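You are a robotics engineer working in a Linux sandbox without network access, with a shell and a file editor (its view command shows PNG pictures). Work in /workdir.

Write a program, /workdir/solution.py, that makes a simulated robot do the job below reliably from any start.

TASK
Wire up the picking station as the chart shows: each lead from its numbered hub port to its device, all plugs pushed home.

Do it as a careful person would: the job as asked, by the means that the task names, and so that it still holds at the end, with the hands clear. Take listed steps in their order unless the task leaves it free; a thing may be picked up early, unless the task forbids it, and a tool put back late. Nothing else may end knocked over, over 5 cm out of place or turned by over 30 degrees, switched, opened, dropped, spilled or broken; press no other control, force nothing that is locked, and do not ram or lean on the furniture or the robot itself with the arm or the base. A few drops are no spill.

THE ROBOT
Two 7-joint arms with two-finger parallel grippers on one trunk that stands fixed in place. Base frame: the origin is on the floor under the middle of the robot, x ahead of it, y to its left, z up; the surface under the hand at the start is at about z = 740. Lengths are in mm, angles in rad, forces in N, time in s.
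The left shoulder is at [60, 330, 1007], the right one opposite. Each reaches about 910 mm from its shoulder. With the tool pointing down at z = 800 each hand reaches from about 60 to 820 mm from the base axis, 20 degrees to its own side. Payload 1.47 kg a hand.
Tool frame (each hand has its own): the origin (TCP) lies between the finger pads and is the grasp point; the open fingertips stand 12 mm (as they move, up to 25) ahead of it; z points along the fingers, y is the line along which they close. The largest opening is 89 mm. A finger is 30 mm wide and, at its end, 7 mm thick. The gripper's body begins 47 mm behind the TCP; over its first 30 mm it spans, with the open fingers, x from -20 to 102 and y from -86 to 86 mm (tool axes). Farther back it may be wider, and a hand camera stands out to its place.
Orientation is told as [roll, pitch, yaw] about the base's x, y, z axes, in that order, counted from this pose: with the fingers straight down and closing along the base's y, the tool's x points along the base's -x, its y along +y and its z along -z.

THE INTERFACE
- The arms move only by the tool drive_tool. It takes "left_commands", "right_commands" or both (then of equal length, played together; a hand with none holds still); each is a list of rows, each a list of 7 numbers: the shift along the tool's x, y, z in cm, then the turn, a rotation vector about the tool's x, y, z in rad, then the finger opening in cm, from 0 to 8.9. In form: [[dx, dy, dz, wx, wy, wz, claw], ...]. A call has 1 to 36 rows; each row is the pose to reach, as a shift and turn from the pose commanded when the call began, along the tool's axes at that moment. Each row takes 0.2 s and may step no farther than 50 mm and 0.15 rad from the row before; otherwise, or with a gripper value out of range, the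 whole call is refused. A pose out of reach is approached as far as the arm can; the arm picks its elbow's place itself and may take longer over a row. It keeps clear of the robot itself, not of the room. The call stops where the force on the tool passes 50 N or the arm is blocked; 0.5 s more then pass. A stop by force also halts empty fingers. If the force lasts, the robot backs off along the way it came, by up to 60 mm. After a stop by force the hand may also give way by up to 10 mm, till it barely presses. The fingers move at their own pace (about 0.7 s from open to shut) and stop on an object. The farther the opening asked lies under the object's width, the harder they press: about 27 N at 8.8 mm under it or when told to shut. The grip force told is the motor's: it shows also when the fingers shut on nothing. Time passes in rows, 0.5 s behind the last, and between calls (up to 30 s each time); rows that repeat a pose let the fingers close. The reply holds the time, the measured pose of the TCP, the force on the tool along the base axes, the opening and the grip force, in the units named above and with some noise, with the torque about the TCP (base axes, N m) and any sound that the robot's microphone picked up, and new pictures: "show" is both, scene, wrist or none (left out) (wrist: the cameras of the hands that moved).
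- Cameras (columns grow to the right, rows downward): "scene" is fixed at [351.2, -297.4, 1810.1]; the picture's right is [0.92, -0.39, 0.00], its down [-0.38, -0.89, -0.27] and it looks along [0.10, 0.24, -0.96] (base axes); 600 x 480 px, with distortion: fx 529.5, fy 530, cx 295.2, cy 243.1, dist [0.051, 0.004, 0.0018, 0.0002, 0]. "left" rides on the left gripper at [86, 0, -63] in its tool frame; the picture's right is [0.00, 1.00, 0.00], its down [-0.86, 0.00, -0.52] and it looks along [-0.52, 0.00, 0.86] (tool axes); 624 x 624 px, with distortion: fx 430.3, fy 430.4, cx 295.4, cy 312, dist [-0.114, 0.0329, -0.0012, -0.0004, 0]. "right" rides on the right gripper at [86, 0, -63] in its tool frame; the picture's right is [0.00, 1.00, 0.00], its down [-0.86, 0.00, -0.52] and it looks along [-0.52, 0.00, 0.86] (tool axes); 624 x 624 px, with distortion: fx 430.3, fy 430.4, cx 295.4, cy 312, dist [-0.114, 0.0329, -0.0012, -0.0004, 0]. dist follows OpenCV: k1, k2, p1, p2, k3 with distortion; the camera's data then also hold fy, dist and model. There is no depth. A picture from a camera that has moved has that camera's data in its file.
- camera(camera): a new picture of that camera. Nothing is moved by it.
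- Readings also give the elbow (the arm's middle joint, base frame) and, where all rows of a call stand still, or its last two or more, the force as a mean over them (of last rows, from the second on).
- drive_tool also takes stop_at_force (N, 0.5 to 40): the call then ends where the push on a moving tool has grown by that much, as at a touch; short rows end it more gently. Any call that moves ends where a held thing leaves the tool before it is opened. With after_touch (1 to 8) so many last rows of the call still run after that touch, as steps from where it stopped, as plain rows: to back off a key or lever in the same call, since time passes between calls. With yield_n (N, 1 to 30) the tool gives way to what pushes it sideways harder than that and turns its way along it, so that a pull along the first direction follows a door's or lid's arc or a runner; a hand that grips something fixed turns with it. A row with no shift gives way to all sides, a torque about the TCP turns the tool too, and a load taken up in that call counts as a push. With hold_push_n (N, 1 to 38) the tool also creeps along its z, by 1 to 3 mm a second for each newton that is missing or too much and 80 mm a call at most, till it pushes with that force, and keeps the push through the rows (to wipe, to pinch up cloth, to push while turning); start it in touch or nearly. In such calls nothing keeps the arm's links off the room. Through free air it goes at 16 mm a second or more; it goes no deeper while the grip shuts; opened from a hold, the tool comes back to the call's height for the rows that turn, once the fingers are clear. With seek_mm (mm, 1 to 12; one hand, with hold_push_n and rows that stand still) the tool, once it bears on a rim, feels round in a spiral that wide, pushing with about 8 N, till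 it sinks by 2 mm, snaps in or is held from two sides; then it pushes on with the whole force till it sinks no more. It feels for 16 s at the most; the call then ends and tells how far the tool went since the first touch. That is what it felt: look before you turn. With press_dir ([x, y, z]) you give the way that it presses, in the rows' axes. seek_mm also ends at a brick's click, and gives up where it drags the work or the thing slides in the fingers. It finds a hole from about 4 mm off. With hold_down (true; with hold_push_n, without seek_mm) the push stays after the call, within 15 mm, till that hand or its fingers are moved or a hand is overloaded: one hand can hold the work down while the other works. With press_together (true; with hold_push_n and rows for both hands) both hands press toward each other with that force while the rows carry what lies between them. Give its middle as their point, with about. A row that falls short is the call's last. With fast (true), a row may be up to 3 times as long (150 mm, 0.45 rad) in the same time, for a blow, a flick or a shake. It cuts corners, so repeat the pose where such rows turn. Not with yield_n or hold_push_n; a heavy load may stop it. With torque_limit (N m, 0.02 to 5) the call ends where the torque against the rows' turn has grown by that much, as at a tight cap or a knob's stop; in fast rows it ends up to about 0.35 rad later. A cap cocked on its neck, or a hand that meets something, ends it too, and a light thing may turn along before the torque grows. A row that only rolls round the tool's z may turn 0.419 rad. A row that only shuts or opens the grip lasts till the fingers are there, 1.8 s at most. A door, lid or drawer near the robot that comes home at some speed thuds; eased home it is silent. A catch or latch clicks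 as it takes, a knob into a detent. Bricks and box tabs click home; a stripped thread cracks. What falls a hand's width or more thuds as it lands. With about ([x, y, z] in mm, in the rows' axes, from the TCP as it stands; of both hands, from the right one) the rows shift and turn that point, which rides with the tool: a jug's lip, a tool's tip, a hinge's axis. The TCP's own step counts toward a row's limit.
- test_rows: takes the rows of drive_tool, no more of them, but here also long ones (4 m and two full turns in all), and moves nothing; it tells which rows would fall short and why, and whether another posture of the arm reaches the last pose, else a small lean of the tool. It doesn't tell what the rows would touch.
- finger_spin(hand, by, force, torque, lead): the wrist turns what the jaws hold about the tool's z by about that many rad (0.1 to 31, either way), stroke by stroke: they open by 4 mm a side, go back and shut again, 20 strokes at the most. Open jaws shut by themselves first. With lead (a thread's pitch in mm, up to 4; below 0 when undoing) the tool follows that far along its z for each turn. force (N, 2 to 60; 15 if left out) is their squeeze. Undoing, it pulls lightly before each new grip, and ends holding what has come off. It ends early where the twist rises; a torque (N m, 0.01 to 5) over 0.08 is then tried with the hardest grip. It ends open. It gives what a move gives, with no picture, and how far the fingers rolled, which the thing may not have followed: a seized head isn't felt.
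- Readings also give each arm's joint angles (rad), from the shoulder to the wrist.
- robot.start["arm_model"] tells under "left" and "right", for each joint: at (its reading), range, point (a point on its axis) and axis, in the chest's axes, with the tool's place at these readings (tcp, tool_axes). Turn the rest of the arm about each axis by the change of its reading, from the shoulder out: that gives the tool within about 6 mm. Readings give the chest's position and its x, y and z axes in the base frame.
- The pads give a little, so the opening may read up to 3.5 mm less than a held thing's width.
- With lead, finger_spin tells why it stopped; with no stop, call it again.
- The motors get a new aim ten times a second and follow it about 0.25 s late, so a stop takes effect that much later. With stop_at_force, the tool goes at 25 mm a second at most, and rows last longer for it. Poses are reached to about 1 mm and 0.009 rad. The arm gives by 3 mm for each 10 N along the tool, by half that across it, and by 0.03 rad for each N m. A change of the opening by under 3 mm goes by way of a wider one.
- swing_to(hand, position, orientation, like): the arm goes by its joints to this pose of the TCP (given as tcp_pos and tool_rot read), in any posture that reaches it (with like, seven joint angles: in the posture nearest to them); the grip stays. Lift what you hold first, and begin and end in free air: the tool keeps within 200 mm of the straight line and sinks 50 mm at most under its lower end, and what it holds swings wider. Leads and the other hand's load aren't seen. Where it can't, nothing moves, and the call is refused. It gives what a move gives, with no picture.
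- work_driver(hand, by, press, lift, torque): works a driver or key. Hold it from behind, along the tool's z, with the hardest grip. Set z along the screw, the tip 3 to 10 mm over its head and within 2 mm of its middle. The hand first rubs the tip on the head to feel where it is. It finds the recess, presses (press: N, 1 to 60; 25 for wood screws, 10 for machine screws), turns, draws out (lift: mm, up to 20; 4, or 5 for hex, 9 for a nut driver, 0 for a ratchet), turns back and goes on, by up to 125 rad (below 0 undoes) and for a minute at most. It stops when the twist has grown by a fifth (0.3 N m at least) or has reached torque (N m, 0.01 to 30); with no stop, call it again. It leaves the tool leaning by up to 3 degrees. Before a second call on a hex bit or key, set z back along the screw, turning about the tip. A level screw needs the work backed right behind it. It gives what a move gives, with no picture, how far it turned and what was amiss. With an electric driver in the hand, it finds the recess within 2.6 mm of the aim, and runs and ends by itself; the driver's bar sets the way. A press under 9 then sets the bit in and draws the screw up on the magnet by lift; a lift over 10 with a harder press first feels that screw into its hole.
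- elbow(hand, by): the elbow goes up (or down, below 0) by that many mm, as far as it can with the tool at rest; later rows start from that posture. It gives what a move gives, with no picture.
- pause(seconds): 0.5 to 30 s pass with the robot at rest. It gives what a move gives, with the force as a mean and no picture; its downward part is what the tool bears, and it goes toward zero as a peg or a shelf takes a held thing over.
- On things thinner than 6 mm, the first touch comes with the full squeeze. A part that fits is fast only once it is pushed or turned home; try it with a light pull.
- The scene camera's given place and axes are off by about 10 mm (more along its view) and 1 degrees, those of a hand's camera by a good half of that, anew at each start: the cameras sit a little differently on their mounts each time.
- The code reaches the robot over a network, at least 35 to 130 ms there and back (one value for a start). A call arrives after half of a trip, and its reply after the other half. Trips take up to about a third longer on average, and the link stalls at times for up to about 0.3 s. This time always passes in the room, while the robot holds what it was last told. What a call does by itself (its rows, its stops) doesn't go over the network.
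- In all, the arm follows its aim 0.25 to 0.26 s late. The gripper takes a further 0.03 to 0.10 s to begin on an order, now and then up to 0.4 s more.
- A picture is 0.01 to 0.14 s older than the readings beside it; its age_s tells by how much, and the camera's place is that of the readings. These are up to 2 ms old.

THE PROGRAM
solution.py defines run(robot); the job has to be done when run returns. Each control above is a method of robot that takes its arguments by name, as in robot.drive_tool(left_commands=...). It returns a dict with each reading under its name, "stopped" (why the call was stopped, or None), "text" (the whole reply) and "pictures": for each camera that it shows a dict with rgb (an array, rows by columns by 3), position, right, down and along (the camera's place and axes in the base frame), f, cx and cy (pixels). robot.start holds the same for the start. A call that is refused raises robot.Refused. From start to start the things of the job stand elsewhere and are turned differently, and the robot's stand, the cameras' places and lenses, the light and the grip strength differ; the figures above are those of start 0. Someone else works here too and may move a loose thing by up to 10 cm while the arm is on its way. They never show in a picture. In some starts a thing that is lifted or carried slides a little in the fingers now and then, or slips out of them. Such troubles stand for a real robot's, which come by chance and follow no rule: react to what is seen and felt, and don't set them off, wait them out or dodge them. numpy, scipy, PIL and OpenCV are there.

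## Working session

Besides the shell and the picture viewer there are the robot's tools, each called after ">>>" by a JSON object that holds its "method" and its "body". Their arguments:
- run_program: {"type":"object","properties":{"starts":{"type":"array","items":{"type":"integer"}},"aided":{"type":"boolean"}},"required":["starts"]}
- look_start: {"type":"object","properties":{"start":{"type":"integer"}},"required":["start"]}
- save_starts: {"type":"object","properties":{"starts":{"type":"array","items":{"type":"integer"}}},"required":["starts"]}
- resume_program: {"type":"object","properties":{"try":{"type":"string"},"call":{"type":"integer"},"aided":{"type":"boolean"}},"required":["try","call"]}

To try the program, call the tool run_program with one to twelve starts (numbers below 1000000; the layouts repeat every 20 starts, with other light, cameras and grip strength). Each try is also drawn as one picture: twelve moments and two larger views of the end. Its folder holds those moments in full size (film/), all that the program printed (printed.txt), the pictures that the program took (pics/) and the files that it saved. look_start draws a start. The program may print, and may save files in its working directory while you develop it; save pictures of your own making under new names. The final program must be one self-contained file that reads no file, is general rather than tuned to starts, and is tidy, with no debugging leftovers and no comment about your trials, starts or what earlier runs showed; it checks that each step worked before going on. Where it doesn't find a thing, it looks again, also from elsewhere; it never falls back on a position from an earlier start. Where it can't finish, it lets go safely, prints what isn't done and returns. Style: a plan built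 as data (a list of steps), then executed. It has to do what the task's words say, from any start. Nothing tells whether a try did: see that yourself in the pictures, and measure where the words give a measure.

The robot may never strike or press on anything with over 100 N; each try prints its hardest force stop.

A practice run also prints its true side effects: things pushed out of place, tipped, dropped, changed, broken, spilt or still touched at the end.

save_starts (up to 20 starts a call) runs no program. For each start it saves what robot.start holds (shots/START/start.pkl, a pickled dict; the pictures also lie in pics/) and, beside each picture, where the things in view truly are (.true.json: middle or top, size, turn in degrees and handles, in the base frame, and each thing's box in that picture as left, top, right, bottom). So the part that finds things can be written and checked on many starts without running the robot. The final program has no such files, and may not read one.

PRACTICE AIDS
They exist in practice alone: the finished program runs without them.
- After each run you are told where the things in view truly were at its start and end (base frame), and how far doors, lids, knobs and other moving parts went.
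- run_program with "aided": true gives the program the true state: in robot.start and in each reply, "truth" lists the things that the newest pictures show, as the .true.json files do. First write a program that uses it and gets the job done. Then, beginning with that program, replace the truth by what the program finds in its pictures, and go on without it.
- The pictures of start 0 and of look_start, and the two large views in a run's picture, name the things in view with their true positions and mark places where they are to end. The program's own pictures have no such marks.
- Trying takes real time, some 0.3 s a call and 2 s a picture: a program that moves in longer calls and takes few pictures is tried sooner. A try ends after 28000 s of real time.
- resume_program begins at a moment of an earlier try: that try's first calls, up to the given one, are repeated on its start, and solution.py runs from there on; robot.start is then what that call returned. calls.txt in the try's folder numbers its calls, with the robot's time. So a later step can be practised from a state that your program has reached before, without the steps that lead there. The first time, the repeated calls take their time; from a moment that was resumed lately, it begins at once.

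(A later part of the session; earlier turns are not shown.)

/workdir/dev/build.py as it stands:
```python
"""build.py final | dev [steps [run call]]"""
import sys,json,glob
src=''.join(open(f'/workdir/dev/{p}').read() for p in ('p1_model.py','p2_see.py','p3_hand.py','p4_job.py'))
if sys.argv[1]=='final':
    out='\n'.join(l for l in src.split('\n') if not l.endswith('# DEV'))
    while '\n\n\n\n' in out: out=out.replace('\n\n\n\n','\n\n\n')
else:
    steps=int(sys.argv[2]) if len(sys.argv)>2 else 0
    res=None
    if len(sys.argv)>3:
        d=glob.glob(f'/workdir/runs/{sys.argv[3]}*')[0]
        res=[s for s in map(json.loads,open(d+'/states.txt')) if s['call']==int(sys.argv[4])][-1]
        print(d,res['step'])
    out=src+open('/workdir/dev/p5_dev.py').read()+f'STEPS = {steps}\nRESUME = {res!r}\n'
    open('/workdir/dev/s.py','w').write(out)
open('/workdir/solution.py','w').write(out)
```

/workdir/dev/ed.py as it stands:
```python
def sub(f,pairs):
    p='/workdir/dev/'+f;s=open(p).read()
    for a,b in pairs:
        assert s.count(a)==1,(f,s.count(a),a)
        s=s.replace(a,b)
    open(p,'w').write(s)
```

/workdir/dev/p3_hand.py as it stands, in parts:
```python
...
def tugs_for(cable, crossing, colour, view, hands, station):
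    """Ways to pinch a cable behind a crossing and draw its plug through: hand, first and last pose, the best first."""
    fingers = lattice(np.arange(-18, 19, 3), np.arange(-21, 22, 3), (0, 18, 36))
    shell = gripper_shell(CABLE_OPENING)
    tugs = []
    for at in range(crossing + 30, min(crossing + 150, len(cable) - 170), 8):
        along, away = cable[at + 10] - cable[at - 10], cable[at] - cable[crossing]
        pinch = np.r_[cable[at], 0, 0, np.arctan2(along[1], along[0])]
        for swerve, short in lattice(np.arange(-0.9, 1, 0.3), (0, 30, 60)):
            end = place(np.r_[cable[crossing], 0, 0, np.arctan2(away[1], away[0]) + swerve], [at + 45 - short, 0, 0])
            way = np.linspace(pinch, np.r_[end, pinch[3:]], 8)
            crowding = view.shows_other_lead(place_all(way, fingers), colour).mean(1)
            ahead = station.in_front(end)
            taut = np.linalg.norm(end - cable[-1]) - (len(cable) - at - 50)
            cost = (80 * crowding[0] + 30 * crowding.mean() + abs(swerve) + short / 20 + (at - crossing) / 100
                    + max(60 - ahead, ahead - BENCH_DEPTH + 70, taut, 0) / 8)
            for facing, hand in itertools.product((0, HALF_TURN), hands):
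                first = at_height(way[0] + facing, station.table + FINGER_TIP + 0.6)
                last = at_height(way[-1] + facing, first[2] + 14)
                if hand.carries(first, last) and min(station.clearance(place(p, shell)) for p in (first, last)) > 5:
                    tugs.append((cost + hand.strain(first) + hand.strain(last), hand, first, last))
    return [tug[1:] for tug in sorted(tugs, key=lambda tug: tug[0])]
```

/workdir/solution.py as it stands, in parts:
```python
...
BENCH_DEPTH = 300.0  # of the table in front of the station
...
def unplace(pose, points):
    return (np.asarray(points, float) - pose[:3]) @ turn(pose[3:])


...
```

```bash
cd /workdir/dev; cat p4_job.py
```

```text
# ---------------------------------------------------------------- the steps

SEARCH_POSES = ((330, 70, 1020, 0, -0.3, 0), (280, 160, 1020, 0, -0.4, 0), (430, 120, 1000, 0, -0.3, 0))
CALIBRATION_POSES = (  # of the left hand, in the station's frame
    (-130, 70, 100, 0, -0.45, 0.1), (-75, 110, 130, 0.4, 0.05, 0.2), (-120, 300, 105, 0, -0.4, 0.3),
    (-90, 230, 110, -0.3, -0.1, 1.1), (-90, 100, 108, -0.42, 0, 1.57),
    (-90, 70, 108, 0.42, 0, -1.57), (-90, 200, 110, 0.35, -0.1, -1.3),
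)
CLOSE_LOOKS = (  # of the hand, from the plug: away from the camera, sideways, up
    (-10, 55, 115), (55, 0, 115), (-10, -55, 115),
)
DETOUR = 4.0     # cost of laying a plug down first
ATTEMPTS = 5     # for each socket and stage
TUGS = 3         # for each lead
ROUNDS = 4
CARRY_HEIGHT = 100.0
PUSH = 18.0
TIPPING_ROLL = 0.95  # that lays a plug flat which stands on its edge


class Job:
    def __init__(self, robot):
        self.robot = robot
        self.hands = [Hand(robot, "left"), Hand(robot, "right")]
        self.station = None
        self.seated = {}     # socket: colour
        self.last_left = {}  # colour: how far to the left its loose plugs were last seen
        self.laid = {}       # colour: the spot where a plug was laid aside, and its socket
        self.begun = set()   # the leads whose wiring has begun
        self.failed = []     # grips that did not work in this step
        self.tugs = dict.fromkeys(CHART, 0)
        self.tipping = itertools.cycle((TIPPING_ROLL, -TIPPING_ROLL))
        self.inspected = False

    # ------------------------------------------------------------ getting about

    def rest(self, hand):
        """Bring an arm to its side, into its usual posture."""
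        pose = mirrored(REST, hand.sign)
        if not hand.is_at(pose, 30):
            hand.move(*hand.route(pose))
        if not hand.is_at(pose, 30) or np.abs(hand.joints - REST_JOINTS).max() > 0.9:
            print("  swing", hand.side, hand.pose, hand.joints)  # DEV
            if hand.pose[2] < pose[2] - 80:
                hand.move(at_height(hand.pose, pose[2] - 80))
            if hand.pose[2] < TABLE_LEVEL + 90:
                raise Trouble(f"the {hand.side} hand does not come up from the table")
            hand.swing(pose, REST_JOINTS)

    def use(self, hand):
        """Get the other arm out of this one's way, and unwind this one if its shoulder is twisted far."""
        for other in self.hands:
            if other is not hand:
                self.rest(other)
        if np.abs(hand.joints[[0, 2]]).max() > 2:
            self.rest(hand)
        return hand

    def hand_for(self, pose):
        return self.use(min(self.hands, key=lambda hand: np.linalg.norm(hand.span(pose))))

    def see(self, hand, pose):
        """A labelled picture from this pose, without the plugs that are home."""
        view = hand.look(pose).classify(self.station)
        for socket, colour in self.seated.items():
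            corners = lattice((BOOT_END - 2, BODY[0]), (-11.5, 11.5), (-9.5, 9.5))
            view.hide(place(self.station.seat(socket), corners), colour)
        return view

    def withdraw(self):
        """Let go of whatever a hand holds near the table, and lift the hands clear."""
        for hand in self.hands:
            if hand.opening == 0:
                if hand.width > 1:
                    low = at_height(hand.pose, TABLE_LEVEL + FINGER_TIP + 6)
                    hand.move(off_the_table(low, PLUG_OPENING, self.station), step=5, stop_at_force=3)
                hand.grip(max(PLUG_OPENING, hand.width + 6))
            for options in ({"stop_at_force": 4}, {"step": 4}):
                if hand.pose[2] < TABLE_LEVEL + TRAVEL_HEIGHT - 30:
                    hand.move(at_height(hand.pose, TABLE_LEVEL + TRAVEL_HEIGHT - 20), **options)

    def park(self):
        self.withdraw()
        for hand in self.hands:
            self.rest(hand)

    def recover(self, trouble):
        print(trouble)
        try:
            self.park()
        except Trouble as further:
            print(further)

    # ------------------------------------------------------------ the station

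    def measure_station(self):
        self.find_station()
        self.calibrate()

    def find_station(self):
        views = (hand.view(self.robot.start) for hand in self.hands if self.station is None)
        further = (self.use(hand).look(mirrored(pose, hand.sign)) for hand in self.hands for pose in SEARCH_POSES)
        for view in itertools.chain(views, further):
            matched, station = recognise_station(view)
            print("station", matched)  # DEV
            if matched > 5.5:
                self.station = station
                return
        raise Trouble("the row of sockets was not found")

    def calibrate(self):
        """Measure the station and both cameras' mounts from close pictures of the sockets."""
        shots = []
        for hand in self.hands:
            self.use(hand)
            for pose in CALIBRATION_POSES:
                picture = hand.look(self.station.pose_at(*mirrored(pose, hand.sign))).picture
                shots.append((hand.side, picture, dark_holes(picture["rgb"])))
        for within in (22, 8):
            self.fit_station(shots, within, leeway=10)
        self.station = Station(*self.station.pose[:2], self.feel_table(), self.station.heading)
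        if self.fit_station(shots, 3, leeway=0.15, wobble=0.07) > 0.6:
            raise Trouble("the sockets do not lie as expected")

    def fit_station(self, shots, within, **leeways):
        mounts = {hand.side: hand.mount for hand in self.hands}
        sightings = [(side, picture, match_holes(View(picture, mounts[side]), holes, self.station, within))
                     for side, picture, holes in shots]
        sightings = [sighting for sighting in sightings if sighting[2]]
        if any(sum(len(pairs) for side, _, pairs in sightings if side == own) < 8 for own in mounts):
            raise Trouble("too few sockets were seen from close by")
        self.station, mounts, error = adjust(self.station, mounts, sightings, **leeways)
        print("calibration", self.station.pose * [1, 1, 1, 0, 0, 1000], round(error, 2), *[m * [1, 1, 1, 1e3, 1e3, 1e3] for m in mounts.values()], [len(s[2]) for s in sightings])  # DEV
        for hand in self.hands:
            hand.mount = mounts[hand.side]
        return error

    def feel_table(self):
        """Touch a bare spot with the fingertips. Returns the table's level."""
        view = self.overview(-250)
        spots = place(self.station.pose, lattice(np.arange(-170, -79, 10), np.arange(-400, -99, 10), [0]))
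        patch = lattice(*[np.arange(-32, 33, 2)] * 2, [0])
        taken = (view.label_at(view.project(spots[:, None] + patch)[0]) != BARE).sum(1)
        for spot in spots[taken.argsort()[:40:15]]:
            touch = np.r_[spot + [0, 0, FINGER_TIP], 0, 0, -np.pi / 2]
            hand = self.hand_for(touch)
            hand.opening = PLUG_OPENING
            hand.approach(lifted(touch, 20))
            stopped = hand.move(lifted(touch, -6), step=1.5, hold=2, stop_at_force=3)["stopped"]
            level = hand.pose[2] - FINGER_TIP
            print("  table", level, hand.force, hand.pose)  # DEV
            self.withdraw()
            if stopped and abs(level - self.station.table) < 2.5:
                return level
        raise Trouble("the table was not felt where it was seen")

    # ------------------------------------------------------------ finding loose plugs

    def overview(self, left, ahead=70, up=260):
        """Look out over the table from above the sockets."""
        pose = self.station.pose_at(-ahead, left, up, yaw=np.pi)
        hand = self.hand_for(pose)
        hand.opening = WIDE_OPEN
        return self.see(hand, pose)

    def sightings(self, colour):
        """Yield (plugs, view) for each overview that shows loose plugs of this colour, doubtful ones late."""
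        first = self.last_left.get(colour, midway(colour))
        lefts = [first, *sorted((-400, -200, 0, 200, 400), key=lambda left: abs(left - first))]
        for ahead, up in ((70, 260), (170, 200)):
            doubtful = []
            for left in lefts:
                view = self.overview(left, ahead, up)
                plugs = find_plugs(view, colour, self.station)
                seen_at = self.station.local(plugs[0].pose[:3])[1] if plugs else left
                if abs(seen_at - left) > 150:
                    view = self.overview(np.clip(seen_at, -400, 400), ahead, up)
                    plugs = find_plugs(view, colour, self.station)
                self.report("overview", plugs, view)  # DEV
                if plugs and min(map(self.doubt, plugs)) < DOUBTFUL:
                    yield plugs, view
                elif plugs:
                    doubtful.append((plugs, view))
            yield from sorted(doubtful, key=lambda sighting: min(map(self.doubt, sighting[0])))

    def doubt(self, plug):
        """A plug's misfit, and more for each grip that failed at its place."""
        return plug.misfit + 0.07 * sum(plug.gap(grip.spot) < 10 for grip in self.failed)

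    def examine(self, plug):
        """Measure a plug from close by. Returns it with the clutter around it, or None if it is not there."""
        hand = self.hand_for(np.r_[plug.pose[:2], self.station.table + 60, 0, 0, 0])
        hand.opening = PLUG_OPENING
        yaw = hand.middle_yaw(plug.pose)
        yaw += np.clip(wrap(plug.pose[5] + np.pi - yaw), -2.1, 2.1)
        views, corners = [], place(plug.pose, BODY_CORNERS)
        for offset in CLOSE_LOOKS:
            pose = compose(np.r_[plug.pose[:2], self.station.table, 0, 0, yaw], np.r_[offset, 0, 0, 0])
            for _ in range(12):
                if self.station.hides(corners[self.station.in_front(corners) > 2], place(pose, CAMERA)).any():
                    pose[:3] -= 7 * self.station.inward
            while self.station.clearance(place(pose, gripper_shell(hand.opening))) < 15:
                pose[:3] += [0, 0, 8] - 2 * self.station.inward
            views.append(self.see(hand, pose))
        fits = [fit for colour in CHART for fit in measure_plugs(views, colour, self.station, plug.pose)]
        self.report("close", fits, views[-1])  # DEV
        own = [fit for fit in fits if fit.colour == plug.colour and fit.gap(plug.pose) < 45]
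        if not own:
            return None
        plug = min(own, key=lambda fit: fit.misfit + max(fit.gap(plug.pose) - 10, 0) / 100)
        others = [fit for fit in fits if fit.gap(plug.pose) > 12 or fit.colour not in (plug.colour, "white")]
        return plug, clutter_around(plug, views, others + self.seated_plugs(), self.station)

    def seated_plugs(self):
        return [Plug(colour, self.station.seat(socket), 0.0) for socket, colour in self.seated.items()]

    def open_sockets(self, colour):
        return sorted((socket for socket in CHART[colour] if socket not in self.seated), key=SOCKETS.get)

    def drag(self, plug, socket):
        """From 1, where a loose lead would be dragged along behind this plug, to -1, where it would unfold."""
        loose = len(self.open_sockets(plug.colour)) == 2
        return loose * np.sin(plug.pose[5] - self.station.heading) * np.sign(SOCKETS[socket] - midway(plug.colour))

    def pair_off(self, plugs):
        """Give each plug of a lead an open socket, so that the lead's legs do not cross."""
        colour = plugs[0].colour
        sockets = self.open_sockets(colour)
        plugs = sorted((plug for plug in plugs if plug.misfit < plugs[0].misfit + 0.2), key=self.doubt)
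        if len(sockets) < 2:
            return [(plug, sockets[0]) for plug in plugs]
        spot, socket = self.laid.get(colour, (None, None))
        if socket and min(plug.gap(spot) for plug in plugs) < 35:
            plugs.sort(key=lambda plug: plug.gap(spot))
            sockets.sort(key=lambda other: other != socket)
        elif len(plugs) < 2:
            sockets.sort(key=lambda other: self.drag(plugs[0], other))
        elif plugs[0].to_the_left(plugs[1].pose) < plugs[1].to_the_left(plugs[0].pose):
            plugs.reverse()
        return list(zip(plugs, sockets))

    def locate(self, colour, sockets):
        """Find a loose plug for one of these sockets, the handier of two: it, its clutter, its socket and an overview."""
        def effort(pair):
            plug, socket = pair
            clutter = solid_clutter([other for other in plugs if other is not plug])
            cost = self.choose_grip(plug, clutter, socket, DETOUR)[0]
            return cost + self.station.in_front(plug.pose[:3]) / 80 + 2.2 * self.drag(*pair) + 12 * self.doubt(plug)

        for plugs, view in self.sightings(colour):
            for plug, socket in sorted(self.pair_off(plugs), key=effort):
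                found = socket in sockets and self.examine(plug)
                if found:
                    self.last_left[colour] = self.station.local(found[0].pose[:3])[1]
                    return (*found, socket, view)
        return None

    def in_the_way(self, colour):
        """Like locate, for a plug of another lead that lies where this lead is going to hang."""
        def distance(pair):
            return self.station.beside_loop(colour, pair[0].pose[:3])

        view = self.overview(midway(colour))
        leads = [find_plugs(view, other, self.station) for other in CHART if other != colour and self.open_sockets(other)]
        self.report("room", sum(leads, []), view)  # DEV
        for plug, socket in sorted((pair for plugs in leads if plugs for pair in self.pair_off(plugs)), key=distance):
            found = self.doubt(plug) < DOUBTFUL and distance((plug, socket)) < 1.05 and self.examine(plug)
            if found:
                return (*found, socket, view)
        return None

    def follow(self, plug, view):
        """The course of this plug's lead, or None, with the overview that shows it."""
        ends = [self.station.seat(socket) for socket in CHART[plug.colour] if socket in self.seated]
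        ends += [twin.pose for twin in find_plugs(view, plug.colour, self.station) if twin.gap(plug.pose) > 13.5]
        if not ends:
            return None, view
        cable = follow_cable(view, plug, ends[0], self.station)
        if cable is None:
            lefts = self.station.local([plug.pose[:3], place(plug.pose, [-220, 0, 0]), ends[0][:3]])[:, 1]
            view = self.overview(np.clip((lefts.min() + lefts.max()) / 2, -400, 400), up=310)
            cable = follow_cable(view, plug, ends[0], self.station)
        return cable, view

    # ------------------------------------------------------------ handling loose plugs

    def choose_grip(self, plug, clutter, socket, detour):
        """The least cost, its grip, and whether the plug is to go straight into the socket with that grip."""
        seat = self.station.seat(socket)
        best = (np.inf, None, False)
        for grip in grips_for(plug, self.hands, clutter, self.station):
            cost = grip.cost + 1.5 * sum(map(grip.likeness, self.failed))
            if cost + detour < best[0]:
                best = (cost + detour, grip, False)
            cost += grip.hand.strain(seat)
            if cost < best[0] and grip.plugs_in(plug, seat, self.station):
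                best = (cost, grip, True)
        return best

    def pick(self, plug, grip):
        """Shut the fingers on the plug. Returns its pose in the hand."""
        hand = self.use(grip.hand)
        hand.opening = grip.hold.opening
        hand.approach(backed_off(grip.pose, 20))
        hand.move(grip.pose, step=5, hold=1, stop_at_force=6)
        if not hand.is_at(grip.pose, 2.5):
            raise Trouble("the fingers did not get down beside the plug")
        hand.settle(grip.pose)
        hand.grip(0)
        print("  gripped", hand.pose - hand.wound(grip.pose), hand.width, hand.force)  # DEV
        least, most = WIDTHS[grip.hold.part]
        if not least < hand.width < most:
            width = hand.width
            hand.grip(grip.hold.opening)
            raise Trouble(f"the fingers shut to {width:.0f} mm, not on the plug's {grip.hold.part}")
        self.check_hold(hand, grip.held(plug, hand.pose), plug.colour)  # DEV
        return grip.held(plug, hand.pose)

    def carry(self, hand, target, level):
        """Bring the hand with its plug over the target, at this level or above, without tugging at the cable."""
        width, shell = hand.width, gripper_shell(PLUG_OPENING)
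        way = np.linspace(hand.pose, hand.wound(target), 20)
        while level < TABLE_LEVEL + TRAVEL_HEIGHT and any(
                self.station.clearance(place(at_height(pose, level), shell)) < 4 for pose in way):
            level += 10
        hand.go(at_height(hand.pose, level), at_height(target, level), step=15, hold=1, stop_at_force=6)
        if hand.width < width - 2:
            raise Trouble("the plug slipped out of the fingers")

    def put_down(self, hand, target, opening):
        """Carry the held plug low to where the hand is at the target, and let go."""
        self.carry(hand, target, max(hand.pose[2], target[2] + 25))
        hand.move(lifted(target, 8), step=10, stop_at_force=4)
        hand.move(target, step=3, stop_at_force=3)
        hand.grip(opening)
        hand.move(backed_off(hand.pose, 18), step=6, stop_at_force=6)

    def lay_aside(self, plug, grip, held, socket, view, roll):
        """Lay the held plug down in the open, rolled by so much, where it can be taken for its socket."""
        hand, seat = grip.hand, self.station.seat(socket)
        opening = min(grip.hold.opening, hand.width + 8)
        for spot in free_spots(plug, view, self.station, self.begun)[:1000]:
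            target = off_the_table(compose(spot + [0, 0, 0, roll, 0, 0], invert(held)), opening, self.station)
            handy = any(other.carries(compose(spot, HALF_TURN), compose(seat, HALF_TURN)) for other in self.hands)
            if (handy and hand.carries(grip.pose, target)
                    and self.station.clearance(place(target, gripper_shell(opening))) > 5):
                print("  lay aside at", self.station.local(spot[:3]), spot[5], roll)  # DEV
                self.laid[plug.colour] = spot, socket
                return self.put_down(hand, target, opening)
        raise Trouble("there is no free place to lay the plug")

    def tug(self, hand, first, last):
        """Pinch a cable that lies on the table and draw it along."""
        self.use(hand).opening = CABLE_OPENING
        hand.approach(lifted(first, 20))
        hand.move(first, step=5, hold=1, stop_at_force=4)
        hand.grip(0)
        print("  pinched", hand.pose - hand.wound(first), hand.width, hand.force)  # DEV
        if hand.width > 1:
            hand.move(at_height(first, last[2]), last, step=8, stop_at_force=5)
        print("  tugged", hand.pose - hand.wound(last), hand.width, hand.force)  # DEV
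        self.withdraw()

    def unthread(self, plug, view):
        """If this lead is threaded through a finished one, draw it back out. Returns whether it was moved."""
        colour = plug.colour
        finished = [other for other in CHART if not self.open_sockets(other) and not interleaved(colour, other)]
        if not finished or self.tugs[colour] >= TUGS:
            return False
        cable, view = self.follow(plug, view)
        print("  followed", CALLS[0], None if cable is None else {other: passes_under(view, cable, other) for other in CHART if other != colour and passes_under(view, cable, other)}, round(follow_cable.cost, 1))  # DEV
        if cable is None:
            return False
        courses = (cable, cable[::-1])[:len(self.open_sockets(colour))]
        passes = [(passes_under(view, course, other), course) for course in courses for other in finished]
        threaded = [(crossings[0], course) for crossings, course in passes if len(crossings) % 2]
        for crossing, course in sorted(threaded, key=lambda entry: entry[0]):
            for tug in tugs_for(course, crossing, colour, view, self.hands, self.station):
                print("  tug", crossing, tug[0].side, self.station.local(tug[1][:3]), self.station.local(tug[2][:3]), tug[1][5])  # DEV
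                self.tugs[colour] += 1
                self.tug(*tug)
                return True
        return False

    # ------------------------------------------------------------ sockets

    def check_hold(self, hand, held, colour, reply=None):  # DEV
        view = hand.view(reply).classify(self.station)  # DEV
        fitted = refine(held, [view], colour, (3, 0.3, 3, 0, 0.1, 0.02), hand.pose)  # DEV
        print("  in hand", CALLS[0], held[[0, 2, 4, 5]], (fitted - held)[[0, 1, 2, 4]], "perp %.1f" % (0.7 * (fitted - held)[[0, 2]].sum()), misfit(compose(hand.pose, held), [view], colour), misfit(compose(hand.pose, fitted), [view], colour))  # DEV

    def push_home(self, hand, home):
        """Push the held plug in, till the hand is at home or past it. Returns whether the plug snapped in."""
        reply = hand.move(home + np.r_[10 * self.station.inward, 0, 0, 0], step=1.5, hold=2, stop_at_force=PUSH)
        print("  pushed", hand.pose - hand.wound(home), hand.force, reply.get("heard"), bool(reply["stopped"]))  # DEV
        if "snap" not in reply.get("heard", "") and reply["stopped"] and hand.width > WIDTHS["sides"][0]:
            direction = self.station.inward @ turn(hand.pose[3:]) @ TOOL_AXES
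            reply = hand.drive([hand.aim] * 3, hold_push_n=PUSH, seek_mm=4, press_dir=direction.tolist())
            print("  sought", hand.pose - hand.wound(home), hand.force, reply.get("heard"), reply["stopped"])  # DEV
        return "snap" in reply.get("heard", "") and (home - hand.pose)[:3] @ self.station.inward < 5

    def plug_in(self, plug, grip, held, socket):
        """Take the held plug to its socket and push it home. If that fails, put it back."""
        hand, seat = grip.hand, self.station.seat(socket)
        ready = compose(before_socket(seat, plug.colour), invert(held))
        level = self.station.table + CARRY_HEIGHT
        try:
            self.carry(hand, ready, level)
            hand.go(ready, step=10, hold=1, stop_at_force=6)
            hand.settle(ready)
            self.check_hold(hand, held, plug.colour)  # DEV
            if not self.push_home(hand, compose(seat, invert(held))):
                hand.move(ready, step=5)
                hand.move(at_height(ready, level), step=15, stop_at_force=6)
                raise Trouble(f"the plug did not go into {socket}")
        except Trouble:
            if hand.width > WIDTHS["sides"][0]:
                self.put_down(hand, lifted(grip.pose, 2), grip.hold.opening)
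            raise
        self.seated[socket] = plug.colour
        hand.grip(PLUG_OPENING)
        aside = unplace(seat, compose(hand.pose, held)[:3])[1]
        self.station = Station(*self.station.pose_at(0, 0.25 * np.clip(aside, -1.5, 1.5), 0)[[0, 1, 2, 5]])

    def handle(self, plug, clutter, socket, view, detour):
        """Plug a plug in, or lay it in the open if that costs less. Returns whether it was laid down."""
        cost, grip, direct = self.choose_grip(plug, clutter, socket, detour)
        if not grip:
            raise Trouble(f"no hand gets at the {plug.colour} plug")
        print("  grip", socket, grip.hand.side, grip.hold.part, grip.hold.spot, grip.hold.opening, grip.pose, round(grip.cost, 2), round(cost, 2), direct)  # DEV
        try:
            held = self.pick(plug, grip)
            on_edge = grip.hold.part == "sides" and grip.hand.width < BODY[1] + BODY[2]
            roll = next(self.tipping) if on_edge and plug.colour in FLAT_TIPPED else 0
            direct = direct and not roll
            if direct:
                self.plug_in(plug, grip, held, socket)
            else:
                self.lay_aside(plug, grip, held, socket, view, roll)
            self.withdraw()
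        except Trouble as trouble:
            self.failed.append(grip)
            self.recover(f"{plug.colour} lead: {trouble}")
            return False
        return not direct

    def make_room(self, colour):
        """Move other leads' plugs out from where this lead is going to hang."""
        self.begun.add(colour)
        self.failed = []
        for _ in range(4):
            found = self.open_sockets(colour) and self.in_the_way(colour)
            if not found:
                return
            self.handle(*found, detour=0)

    def wire(self, colour, sockets):
        """Plug a lead into these sockets. The more often a plug was laid aside, the less that is preferred."""
        self.failed, detours = [], dict.fromkeys(sockets, DETOUR)
        for _ in range(ATTEMPTS * len(sockets)):
            if all(socket in self.seated for socket in sockets):
                return
            self.inspected = False
            found = self.locate(colour, sockets)
            if not found:
                raise Trouble(f"no loose {colour} plug was found")
            plug, _, socket, view = found
            if not self.unthread(plug, view):
                detours[socket] += 1.5 * self.handle(*found, detours[socket])

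    def press_again(self, socket, out):
        """Grip a plug that sticks out of its socket by so much and push it. Returns whether it is there."""
        pose = compose(self.station.seat(socket), np.array([-6.5 - out, 0, 0, 0, 0.17, np.pi]))
        pose = backed_off(pose, FINGER_TIP - 4)
        hand = self.hand_for(pose)
        hand.opening = PLUG_OPENING
        hand.approach(lifted(pose, 25))
        hand.go(pose, step=5, hold=1, stop_at_force=5)
        hand.grip(0)
        there = hand.width > WIDTHS["sides"][0]
        if there:
            hand.move(pose + np.r_[(out + 8) * self.station.inward, 0, 0, 0], step=1.5, hold=2, stop_at_force=PUSH)
        print("  pressed again", socket, there, hand.pose - hand.wound(pose), hand.force)  # DEV
        hand.grip(PLUG_OPENING)
        self.withdraw()
        return there

    def inspect(self):
        """Look down on the sockets: press home what sticks out, and note what is missing."""
        if self.inspected:
            return
        checked = True
        for left in (295, 70, -70, -295):
            pose = self.station.pose_at(-85, left, 160, pitch=0.3, yaw=np.pi)
            hand = self.hand_for(pose)
            hand.opening = WIDE_OPEN
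            view = hand.look(pose).classify(self.station)
            for socket, colour in list(self.seated.items()):
                if abs(SOCKETS[socket] - left) > 100 or SOCKETS[socket] * left < 0:
                    continue
                out = sticks_out(view, colour, self.station.seat(socket))
                print("  inspect", socket, out and round(out, 1), CALLS[0])  # DEV
                try:
                    if (out is None or out > 2) and not self.press_again(socket, out or 0):
                        del self.seated[socket]
                except Trouble as trouble:
                    checked = False
                    self.recover(f"{socket}: {trouble}")
        self.inspected = checked

    def report(self, what, plugs, view):  # DEV
        print(f"  {what} #{CALLS[0]}", " ".join(f"{p.colour[:2]}{self.station.local(p.pose[:3]).round(1).tolist()}r{p.pose[3]:.2f}p{p.pose[4]:.2f}h{np.degrees(wrap(p.pose[5])):.0f}m{p.misfit:.2f}" for p in plugs))  # DEV


@dataclass(frozen=True)
class Step:
    name: str
    arguments: tuple = ()
    tries: int = 2
    vital: bool = False


def make_plan():
    """Measure the station, wire each lead and look the work over. Later rounds mend what is amiss."""
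    wiring = []
    for colour, sockets in STAGES:
        if sockets == CHART[colour]:
            wiring.append(Step("make_room", (colour,)))
        wiring.append(Step("wire", (colour, sockets)))
    return [Step("measure_station", tries=3, vital=True), *(wiring + [Step("inspect")]) * ROUNDS, Step("park")]


def execute(job, step):
    """Returns whether the step went through."""
    for _ in range(step.tries):
        try:
            dev_step(job, step.name, step.arguments)  # DEV
            getattr(job, step.name)(*step.arguments)
            return True
        except Trouble as trouble:
            job.recover(trouble)
    return False


def run(robot):
    robot = Recorder(robot)  # DEV
    job = Job(robot)
    plan = make_plan()
    plan = dev_plan(job, plan)  # DEV
    for step in plan:
        if not execute(job, step) and step.vital:
            break
    dev_step(job, "end", ())  # DEV
    if STEPS: return print("seated", job.seated)  # DEV
    for colour, sockets in CHART.items():
        for socket in sockets:
            if socket not in job.seated:
                print(f"Not done: the {colour} lead is not plugged into {socket}")
```

>>> {"method": "resume_program", "body": {"try": "015_start52", "call": 258}}

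```text
start 52: the program ran to its end; ended at 720 s after 57 calls; force stops 0; side effects: none; picture: runs/016_start52/film.png
truly, at the start (base frame, mm): blue lead middle [376.0, 194.0, 742.0]; blue plug middle [285.0, 114.0, 746.0], turned 144.0 degrees; blue plug middle [320.0, 87.0, 746.0], turned 142.0 degrees; red lead middle [389.0, 268.0, 745.0]; red plug middle [426.0, 151.0, 747.0], turned -152.0 degrees; red plug middle [476.0, 183.0, 747.0], turned -146.0 degrees; green lead middle [378.0, -100.0, 742.0]; green plug middle [322.0, -211.0, 746.0], turned 169.0 degrees; green plug middle [377.0, -224.0, 747.0], turned 167.0 degrees; orange lead middle [402.0, -118.0, 743.0]; orange plug middle [421.0, 2.0, 747.0], turned -20.0 degrees; orange plug middle [461.0, -15.0, 746.0], turned -23.0 degrees; white lead middle [281.0, -419.0, 742.0]; white plug middle [296.0, -296.0, 746.0], turned -17.0 degrees; white plug middle [338.0, -310.0, 746.0], turned -17.0 degrees; yellow lead middle [422.0, -426.0, 742.0]
truly, at the end (base frame, mm): blue lead middle [466.0, 128.0, 770.0]; blue plug middle [530.0, -31.0, 785.0], turned -90.0 degrees; blue plug middle [530.0, 284.0, 785.0], turned -88.0 degrees; red lead middle [435.0, 129.0, 758.0]; red plug middle [531.0, 15.0, 785.0], turned -90.0 degrees; red plug middle [531.0, 195.0, 785.0], turned -89.0 degrees; green lead middle [421.0, 15.0, 763.0]; green plug middle [532.0, -77.0, 785.0], turned -90.0 degrees; green plug middle [532.0, 105.0, 785.0], turned -90.0 degrees; orange lead middle [419.0, -224.0, 762.0]; orange plug middle [529.0, -168.0, 786.0], turned -92.0 degrees; orange plug middle [530.0, -305.0, 785.0], turned -90.0 degrees; white lead middle [436.0, -259.0, 768.0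]; white plug middle [533.0, -123.0, 785.0], turned -90.0 degrees; white plug middle [533.0, -395.0, 785.0], turned -90.0 degrees; yellow lead middle [438.0, -351.0, 762.0]
== wire ('green', ('HUB 3', 'ARM LINK')) call 258 t 573.7
  swing left [ 380.7   510.4  1082.4    -0.      0.      3.14] [ 0.56 -0.6  -0.78  2.06 -0.41  1.54 -0.11]
  overview #262 gr[-203.9, -130.1, 6.5]r0.00p0.00h-114m0.10 gr[-261.7, -71.6, 6.5]r0.00p0.00h-132m0.15
  close #265 gr[-201.8, -130.9, 9.3]r0.04p0.07h-116m0.10
  followed 265 {'orange': [76]} 16.1
  tug 76 right [-156.92  -44.53   25.6 ] [-92.42  58.02  39.6 ] 4.050369188844118
  pinched [ 0.34  0.42  0.47 -0.    0.   -0.  ] 3.2 [-0.08 -0.12  0.14]
  tugged [-0.02  0.44 -0.33  0.   -0.   -0.  ] 3.2 [-0.1 -0.4  0.5]
  overview #275 gr[-199.3, -9.4, 6.5]r0.00p0.00h-127m0.15 gr[-132.5, -46.8, 6.5]r0.00p0.00h-108m0.16
  close #278 gr[-132.1, -46.7, 6.5]r0.00p0.00h-107m0.11 gr[-199.6, -10.4, 6.5]r0.00p0.00h-126m0.14
  followed 279 {'red': [201, 268], 'blue': [166, 260]} 21.1
  grip ARM LINK right sides -6.5 27.0 [ 414.98 -140.77  767.63    0.      0.      1.28] 1.15 3.03 True
  gripped [-0.38 -0.63 -0.33 -0.    0.    0.  ] 16.7 [ 0.04 -0.12  0.08]
  in hand 285 [ -5.73 -20.69   0.     3.14] [-0.88 -0.43  2.61 -0.05] perp 1.2 [0.37] [0.26]
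  in hand 290 [ -5.73 -20.69   0.     3.14] [-0.49 -0.08 -1.21  0.  ] perp -1.2 [0.29] [0.25]
   heard 291 snap
  pushed [-0.28  0.73  0.2   0.   -0.   -0.  ] [-0.9  0.7 -0.8] snap True
  swing right [ 380.   -512.5  1077.3    -0.01    0.01   -3.14] [-2.34  0.78  2.25  2.06 -0.57  1.62  0.04]
  overview #296 gr[-191.1, 19.4, 6.5]r0.00p0.00h-93m0.20
  close #299 gr[-190.5, 17.8, 6.5]r0.00p0.00h-90m0.11
  followed 301 {} 9.4
  grip HUB 3 right sides -6.5 27.0 [354.64 -76.04 767.63   0.     0.     1.58] 1.04 2.57 True
  gripped [-0.24 -0.06  0.27  0.   -0.01  0.  ] 17.0 [ 0.12 -0.17 -0.29]
  in hand 309 [ -6.59 -21.22  -0.01   3.14] [-2.44 -0.53  2.03 -0.07] perp -0.3 [0.39] [0.26]
  in hand 312 [ -6.59 -21.22  -0.01   3.14] [-0.81 -0.06 -0.29  0.02] perp -0.8 [0.42] [0.4]
   heard 313 snap
  pushed [-0.31  0.51 -0.1  -0.   -0.    0.01] [-1.1  0.  -0.7] snap True
== end () call 315 t 720.4
seated {'SIGNAL LAMP': 'yellow', 'HUB 6': 'yellow', 'FORCE SENSOR': 'white', 'WRIST CAMERA': 'orange', 'HUB 5': 'orange', 'HUB 4': 'white', 'BIN CAMERA': 'blue', 'GRIPPER DRIVE': 'red', 'HUB 1': 'red', 'HUB 2': 'blue', 'ARM LINK': 'green', 'HUB 3': 'green'}
```

View /workdir/runs/016_start52/film.png

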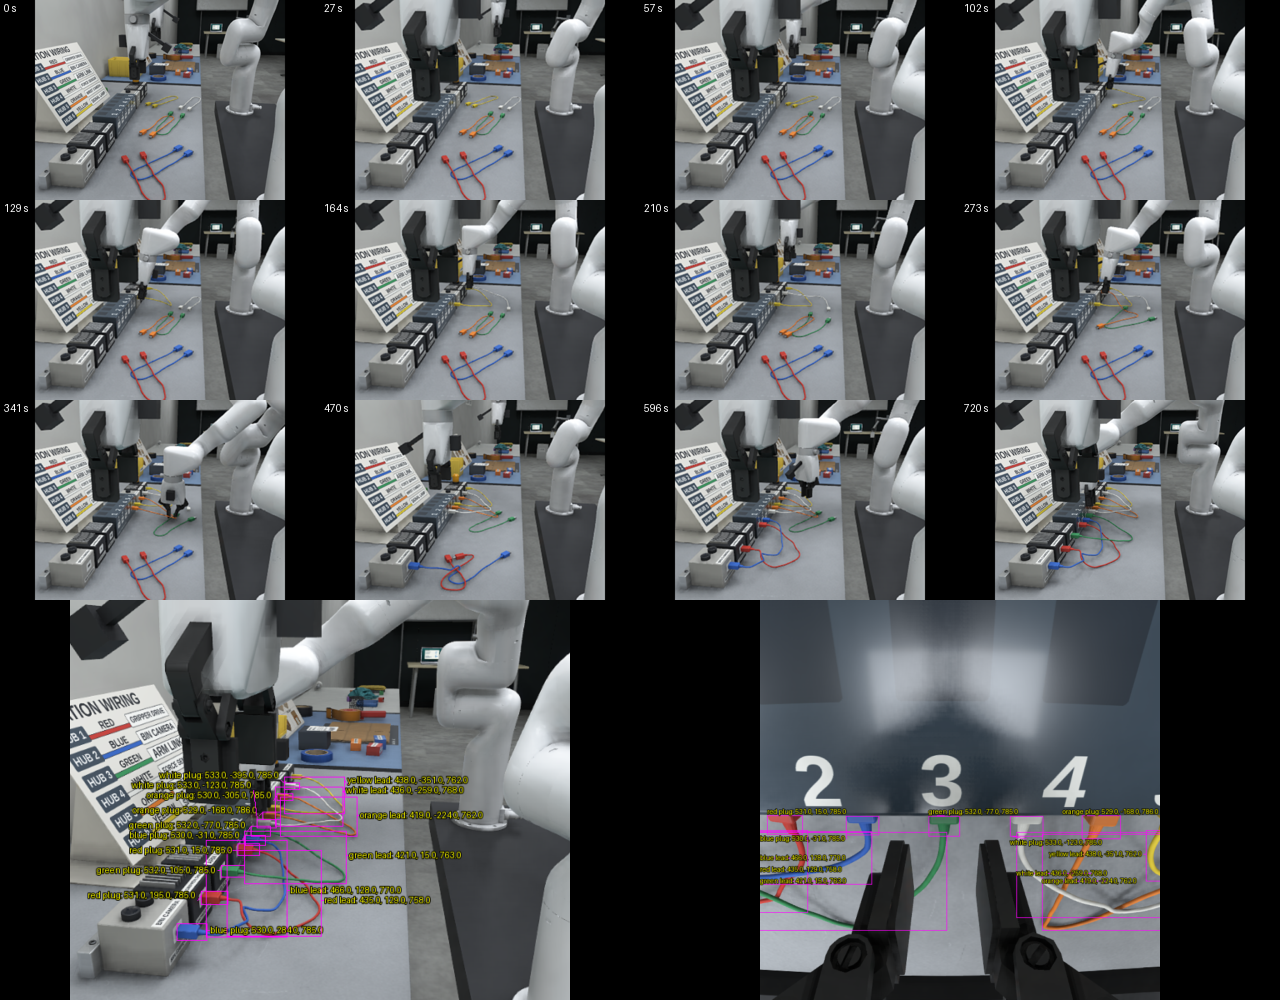

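```bash
cd /workdir/dev; mkdir -p old16; cp p*.py old16/; python3 - <<'E'
from ed import sub
sub('p3_hand.py',[("""        pinch = np.r_[cable[at], 0, 0, np.arctan2(along[1], along[0])]
""","""        pinch = np.r_[cable[at], 0, 0, np.arctan2(along[1], along[0])]
        rest = unplace(pinch, np.r_[cable[:at - 30], cable[at + 30:]])
        doubled = (np.abs(rest[:, :2]) < 18).all(1).any()
"""),
("""            cost = (80 * crowding[0] + 30 * crowding.mean() + abs(swerve) + short / 20 + (at - crossing) / 100
                    + max(60 - ahead, ahead - BENCH_DEPTH + 70, taut, 0) / 8)
""","""            cost = (80 * crowding[0] + 30 * crowding.mean() + 5 * doubled + abs(swerve) + short / 20
                    + (at - crossing) / 100 + max(60 - ahead, ahead - BENCH_DEPTH + 70, taut, 0) / 8)
""")])
E
python3 build.py dev; grep -n "STEPS\b" ../solution.py | head; cat p5_dev.py; cat lg.sh
```

```text
1544:    if STEPS: return print("seated", job.seated)  # DEV
1582:    return plan[:STEPS] if STEPS else plan
1583:STEPS = 0


# ---- development only
import time as _time, json as _json
np.set_printoptions(precision=2, suppress=True, linewidth=220)
CALLS = [0]; LAST = [-1]
class Recorder:
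    def __init__(self, robot):
        self.r = robot; self.start = robot.start; self.Refused = robot.Refused; self.t = robot.start["time_s"]; self.f = open("trace.txt", "w")
    def __getattr__(self, name):
        def call(**kw):
            rep = getattr(self.r, name)(**kw); CALLS[0] += 1; self.t = rep.get("time_s", self.t)
            odd = [l for l in rep["text"].split("\n") if "reach" in l or "left the" in l or "slip" in l or "blocked" in l or "passes" in l or "over 50" in l]
            if odd: print("   !", CALLS[0], odd)
            if rep.get("heard"): print("   heard", CALLS[0], rep["heard"])
            side = "left" if "left_commands" in kw or kw.get("hand") == "left" or kw.get("camera") == "left" else "right"
            self.f.write(_json.dumps(dict(n=CALLS[0], name=name, side=side, rows=len(kw.get(side + "_commands", [])), opt={k: v for k, v in kw.items() if "commands" not in k},
                t=self.t, stopped=rep.get("stopped"), **{k[len(side) + 1:]: v for k, v in rep.items() if k.startswith(side + "_")}), default=lambda a: np.asarray(a).tolist()) + "\n"); self.f.flush()
            return rep
        return call
def dev_step(job, name, arguments):
    if name not in ("wire", "make_room") or job.open_sockets(arguments[0]): print(f"== {name} {arguments} call {CALLS[0]} t {job.robot.t}")
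    LAST[0] = CALLS[0]
    if job.station is not None:
        with open("states.txt", "a") as f:
            f.write(_json.dumps(dict(call=CALLS[0], step=[name, list(arguments)], station=[*job.station.pose[:3], job.station.heading], seated=job.seated, last_left=job.last_left, begun=list(job.begun), laid={c: [s.tolist(), k] for c, (s, k) in job.laid.items()},
                hands=[dict(mount=h.mount.tolist(), yaw=h.pose[5], opening=h.opening) for h in job.hands])) + "\n")
def dev_plan(job, plan):
    if RESUME:
        job.station = Station(*RESUME["station"]); job.seated = RESUME["seated"]; job.last_left = RESUME["last_left"]; CALLS[0] = RESUME["call"]; job.begun = set(RESUME["begun"]); job.laid = {c: (np.array(s), k) for c, (s, k) in RESUME["laid"].items()}
        for h, s in zip(job.hands, RESUME["hands"]):
            h.mount = np.array(s["mount"]); h.opening = s["opening"]
        plan = plan[_json.loads(_json.dumps([[p.name, p.arguments] for p in plan])).index(RESUME["step"]):]
    return plan[:STEPS] if STEPS else plan
#!/bin/bash
# compact log
grep -v "heard .* snap" /workdir/runs/$1*/printed.txt | awk '!(($1=="grip") && $0==p){print} {p=$0}' | sed -E 's/ \[[-0-9., e]+, [-0-9., e]+\]$//; s/stopped in row 3 \((left|right) hand\): //; s/; the commanded pose.*//; s/r0.00p0.00//g; s/, 6.5\]/]/g; s/  +/ /g; s/hand out of reach, approached as far as the arm can: //' | cut -c1-${2:-190}
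```

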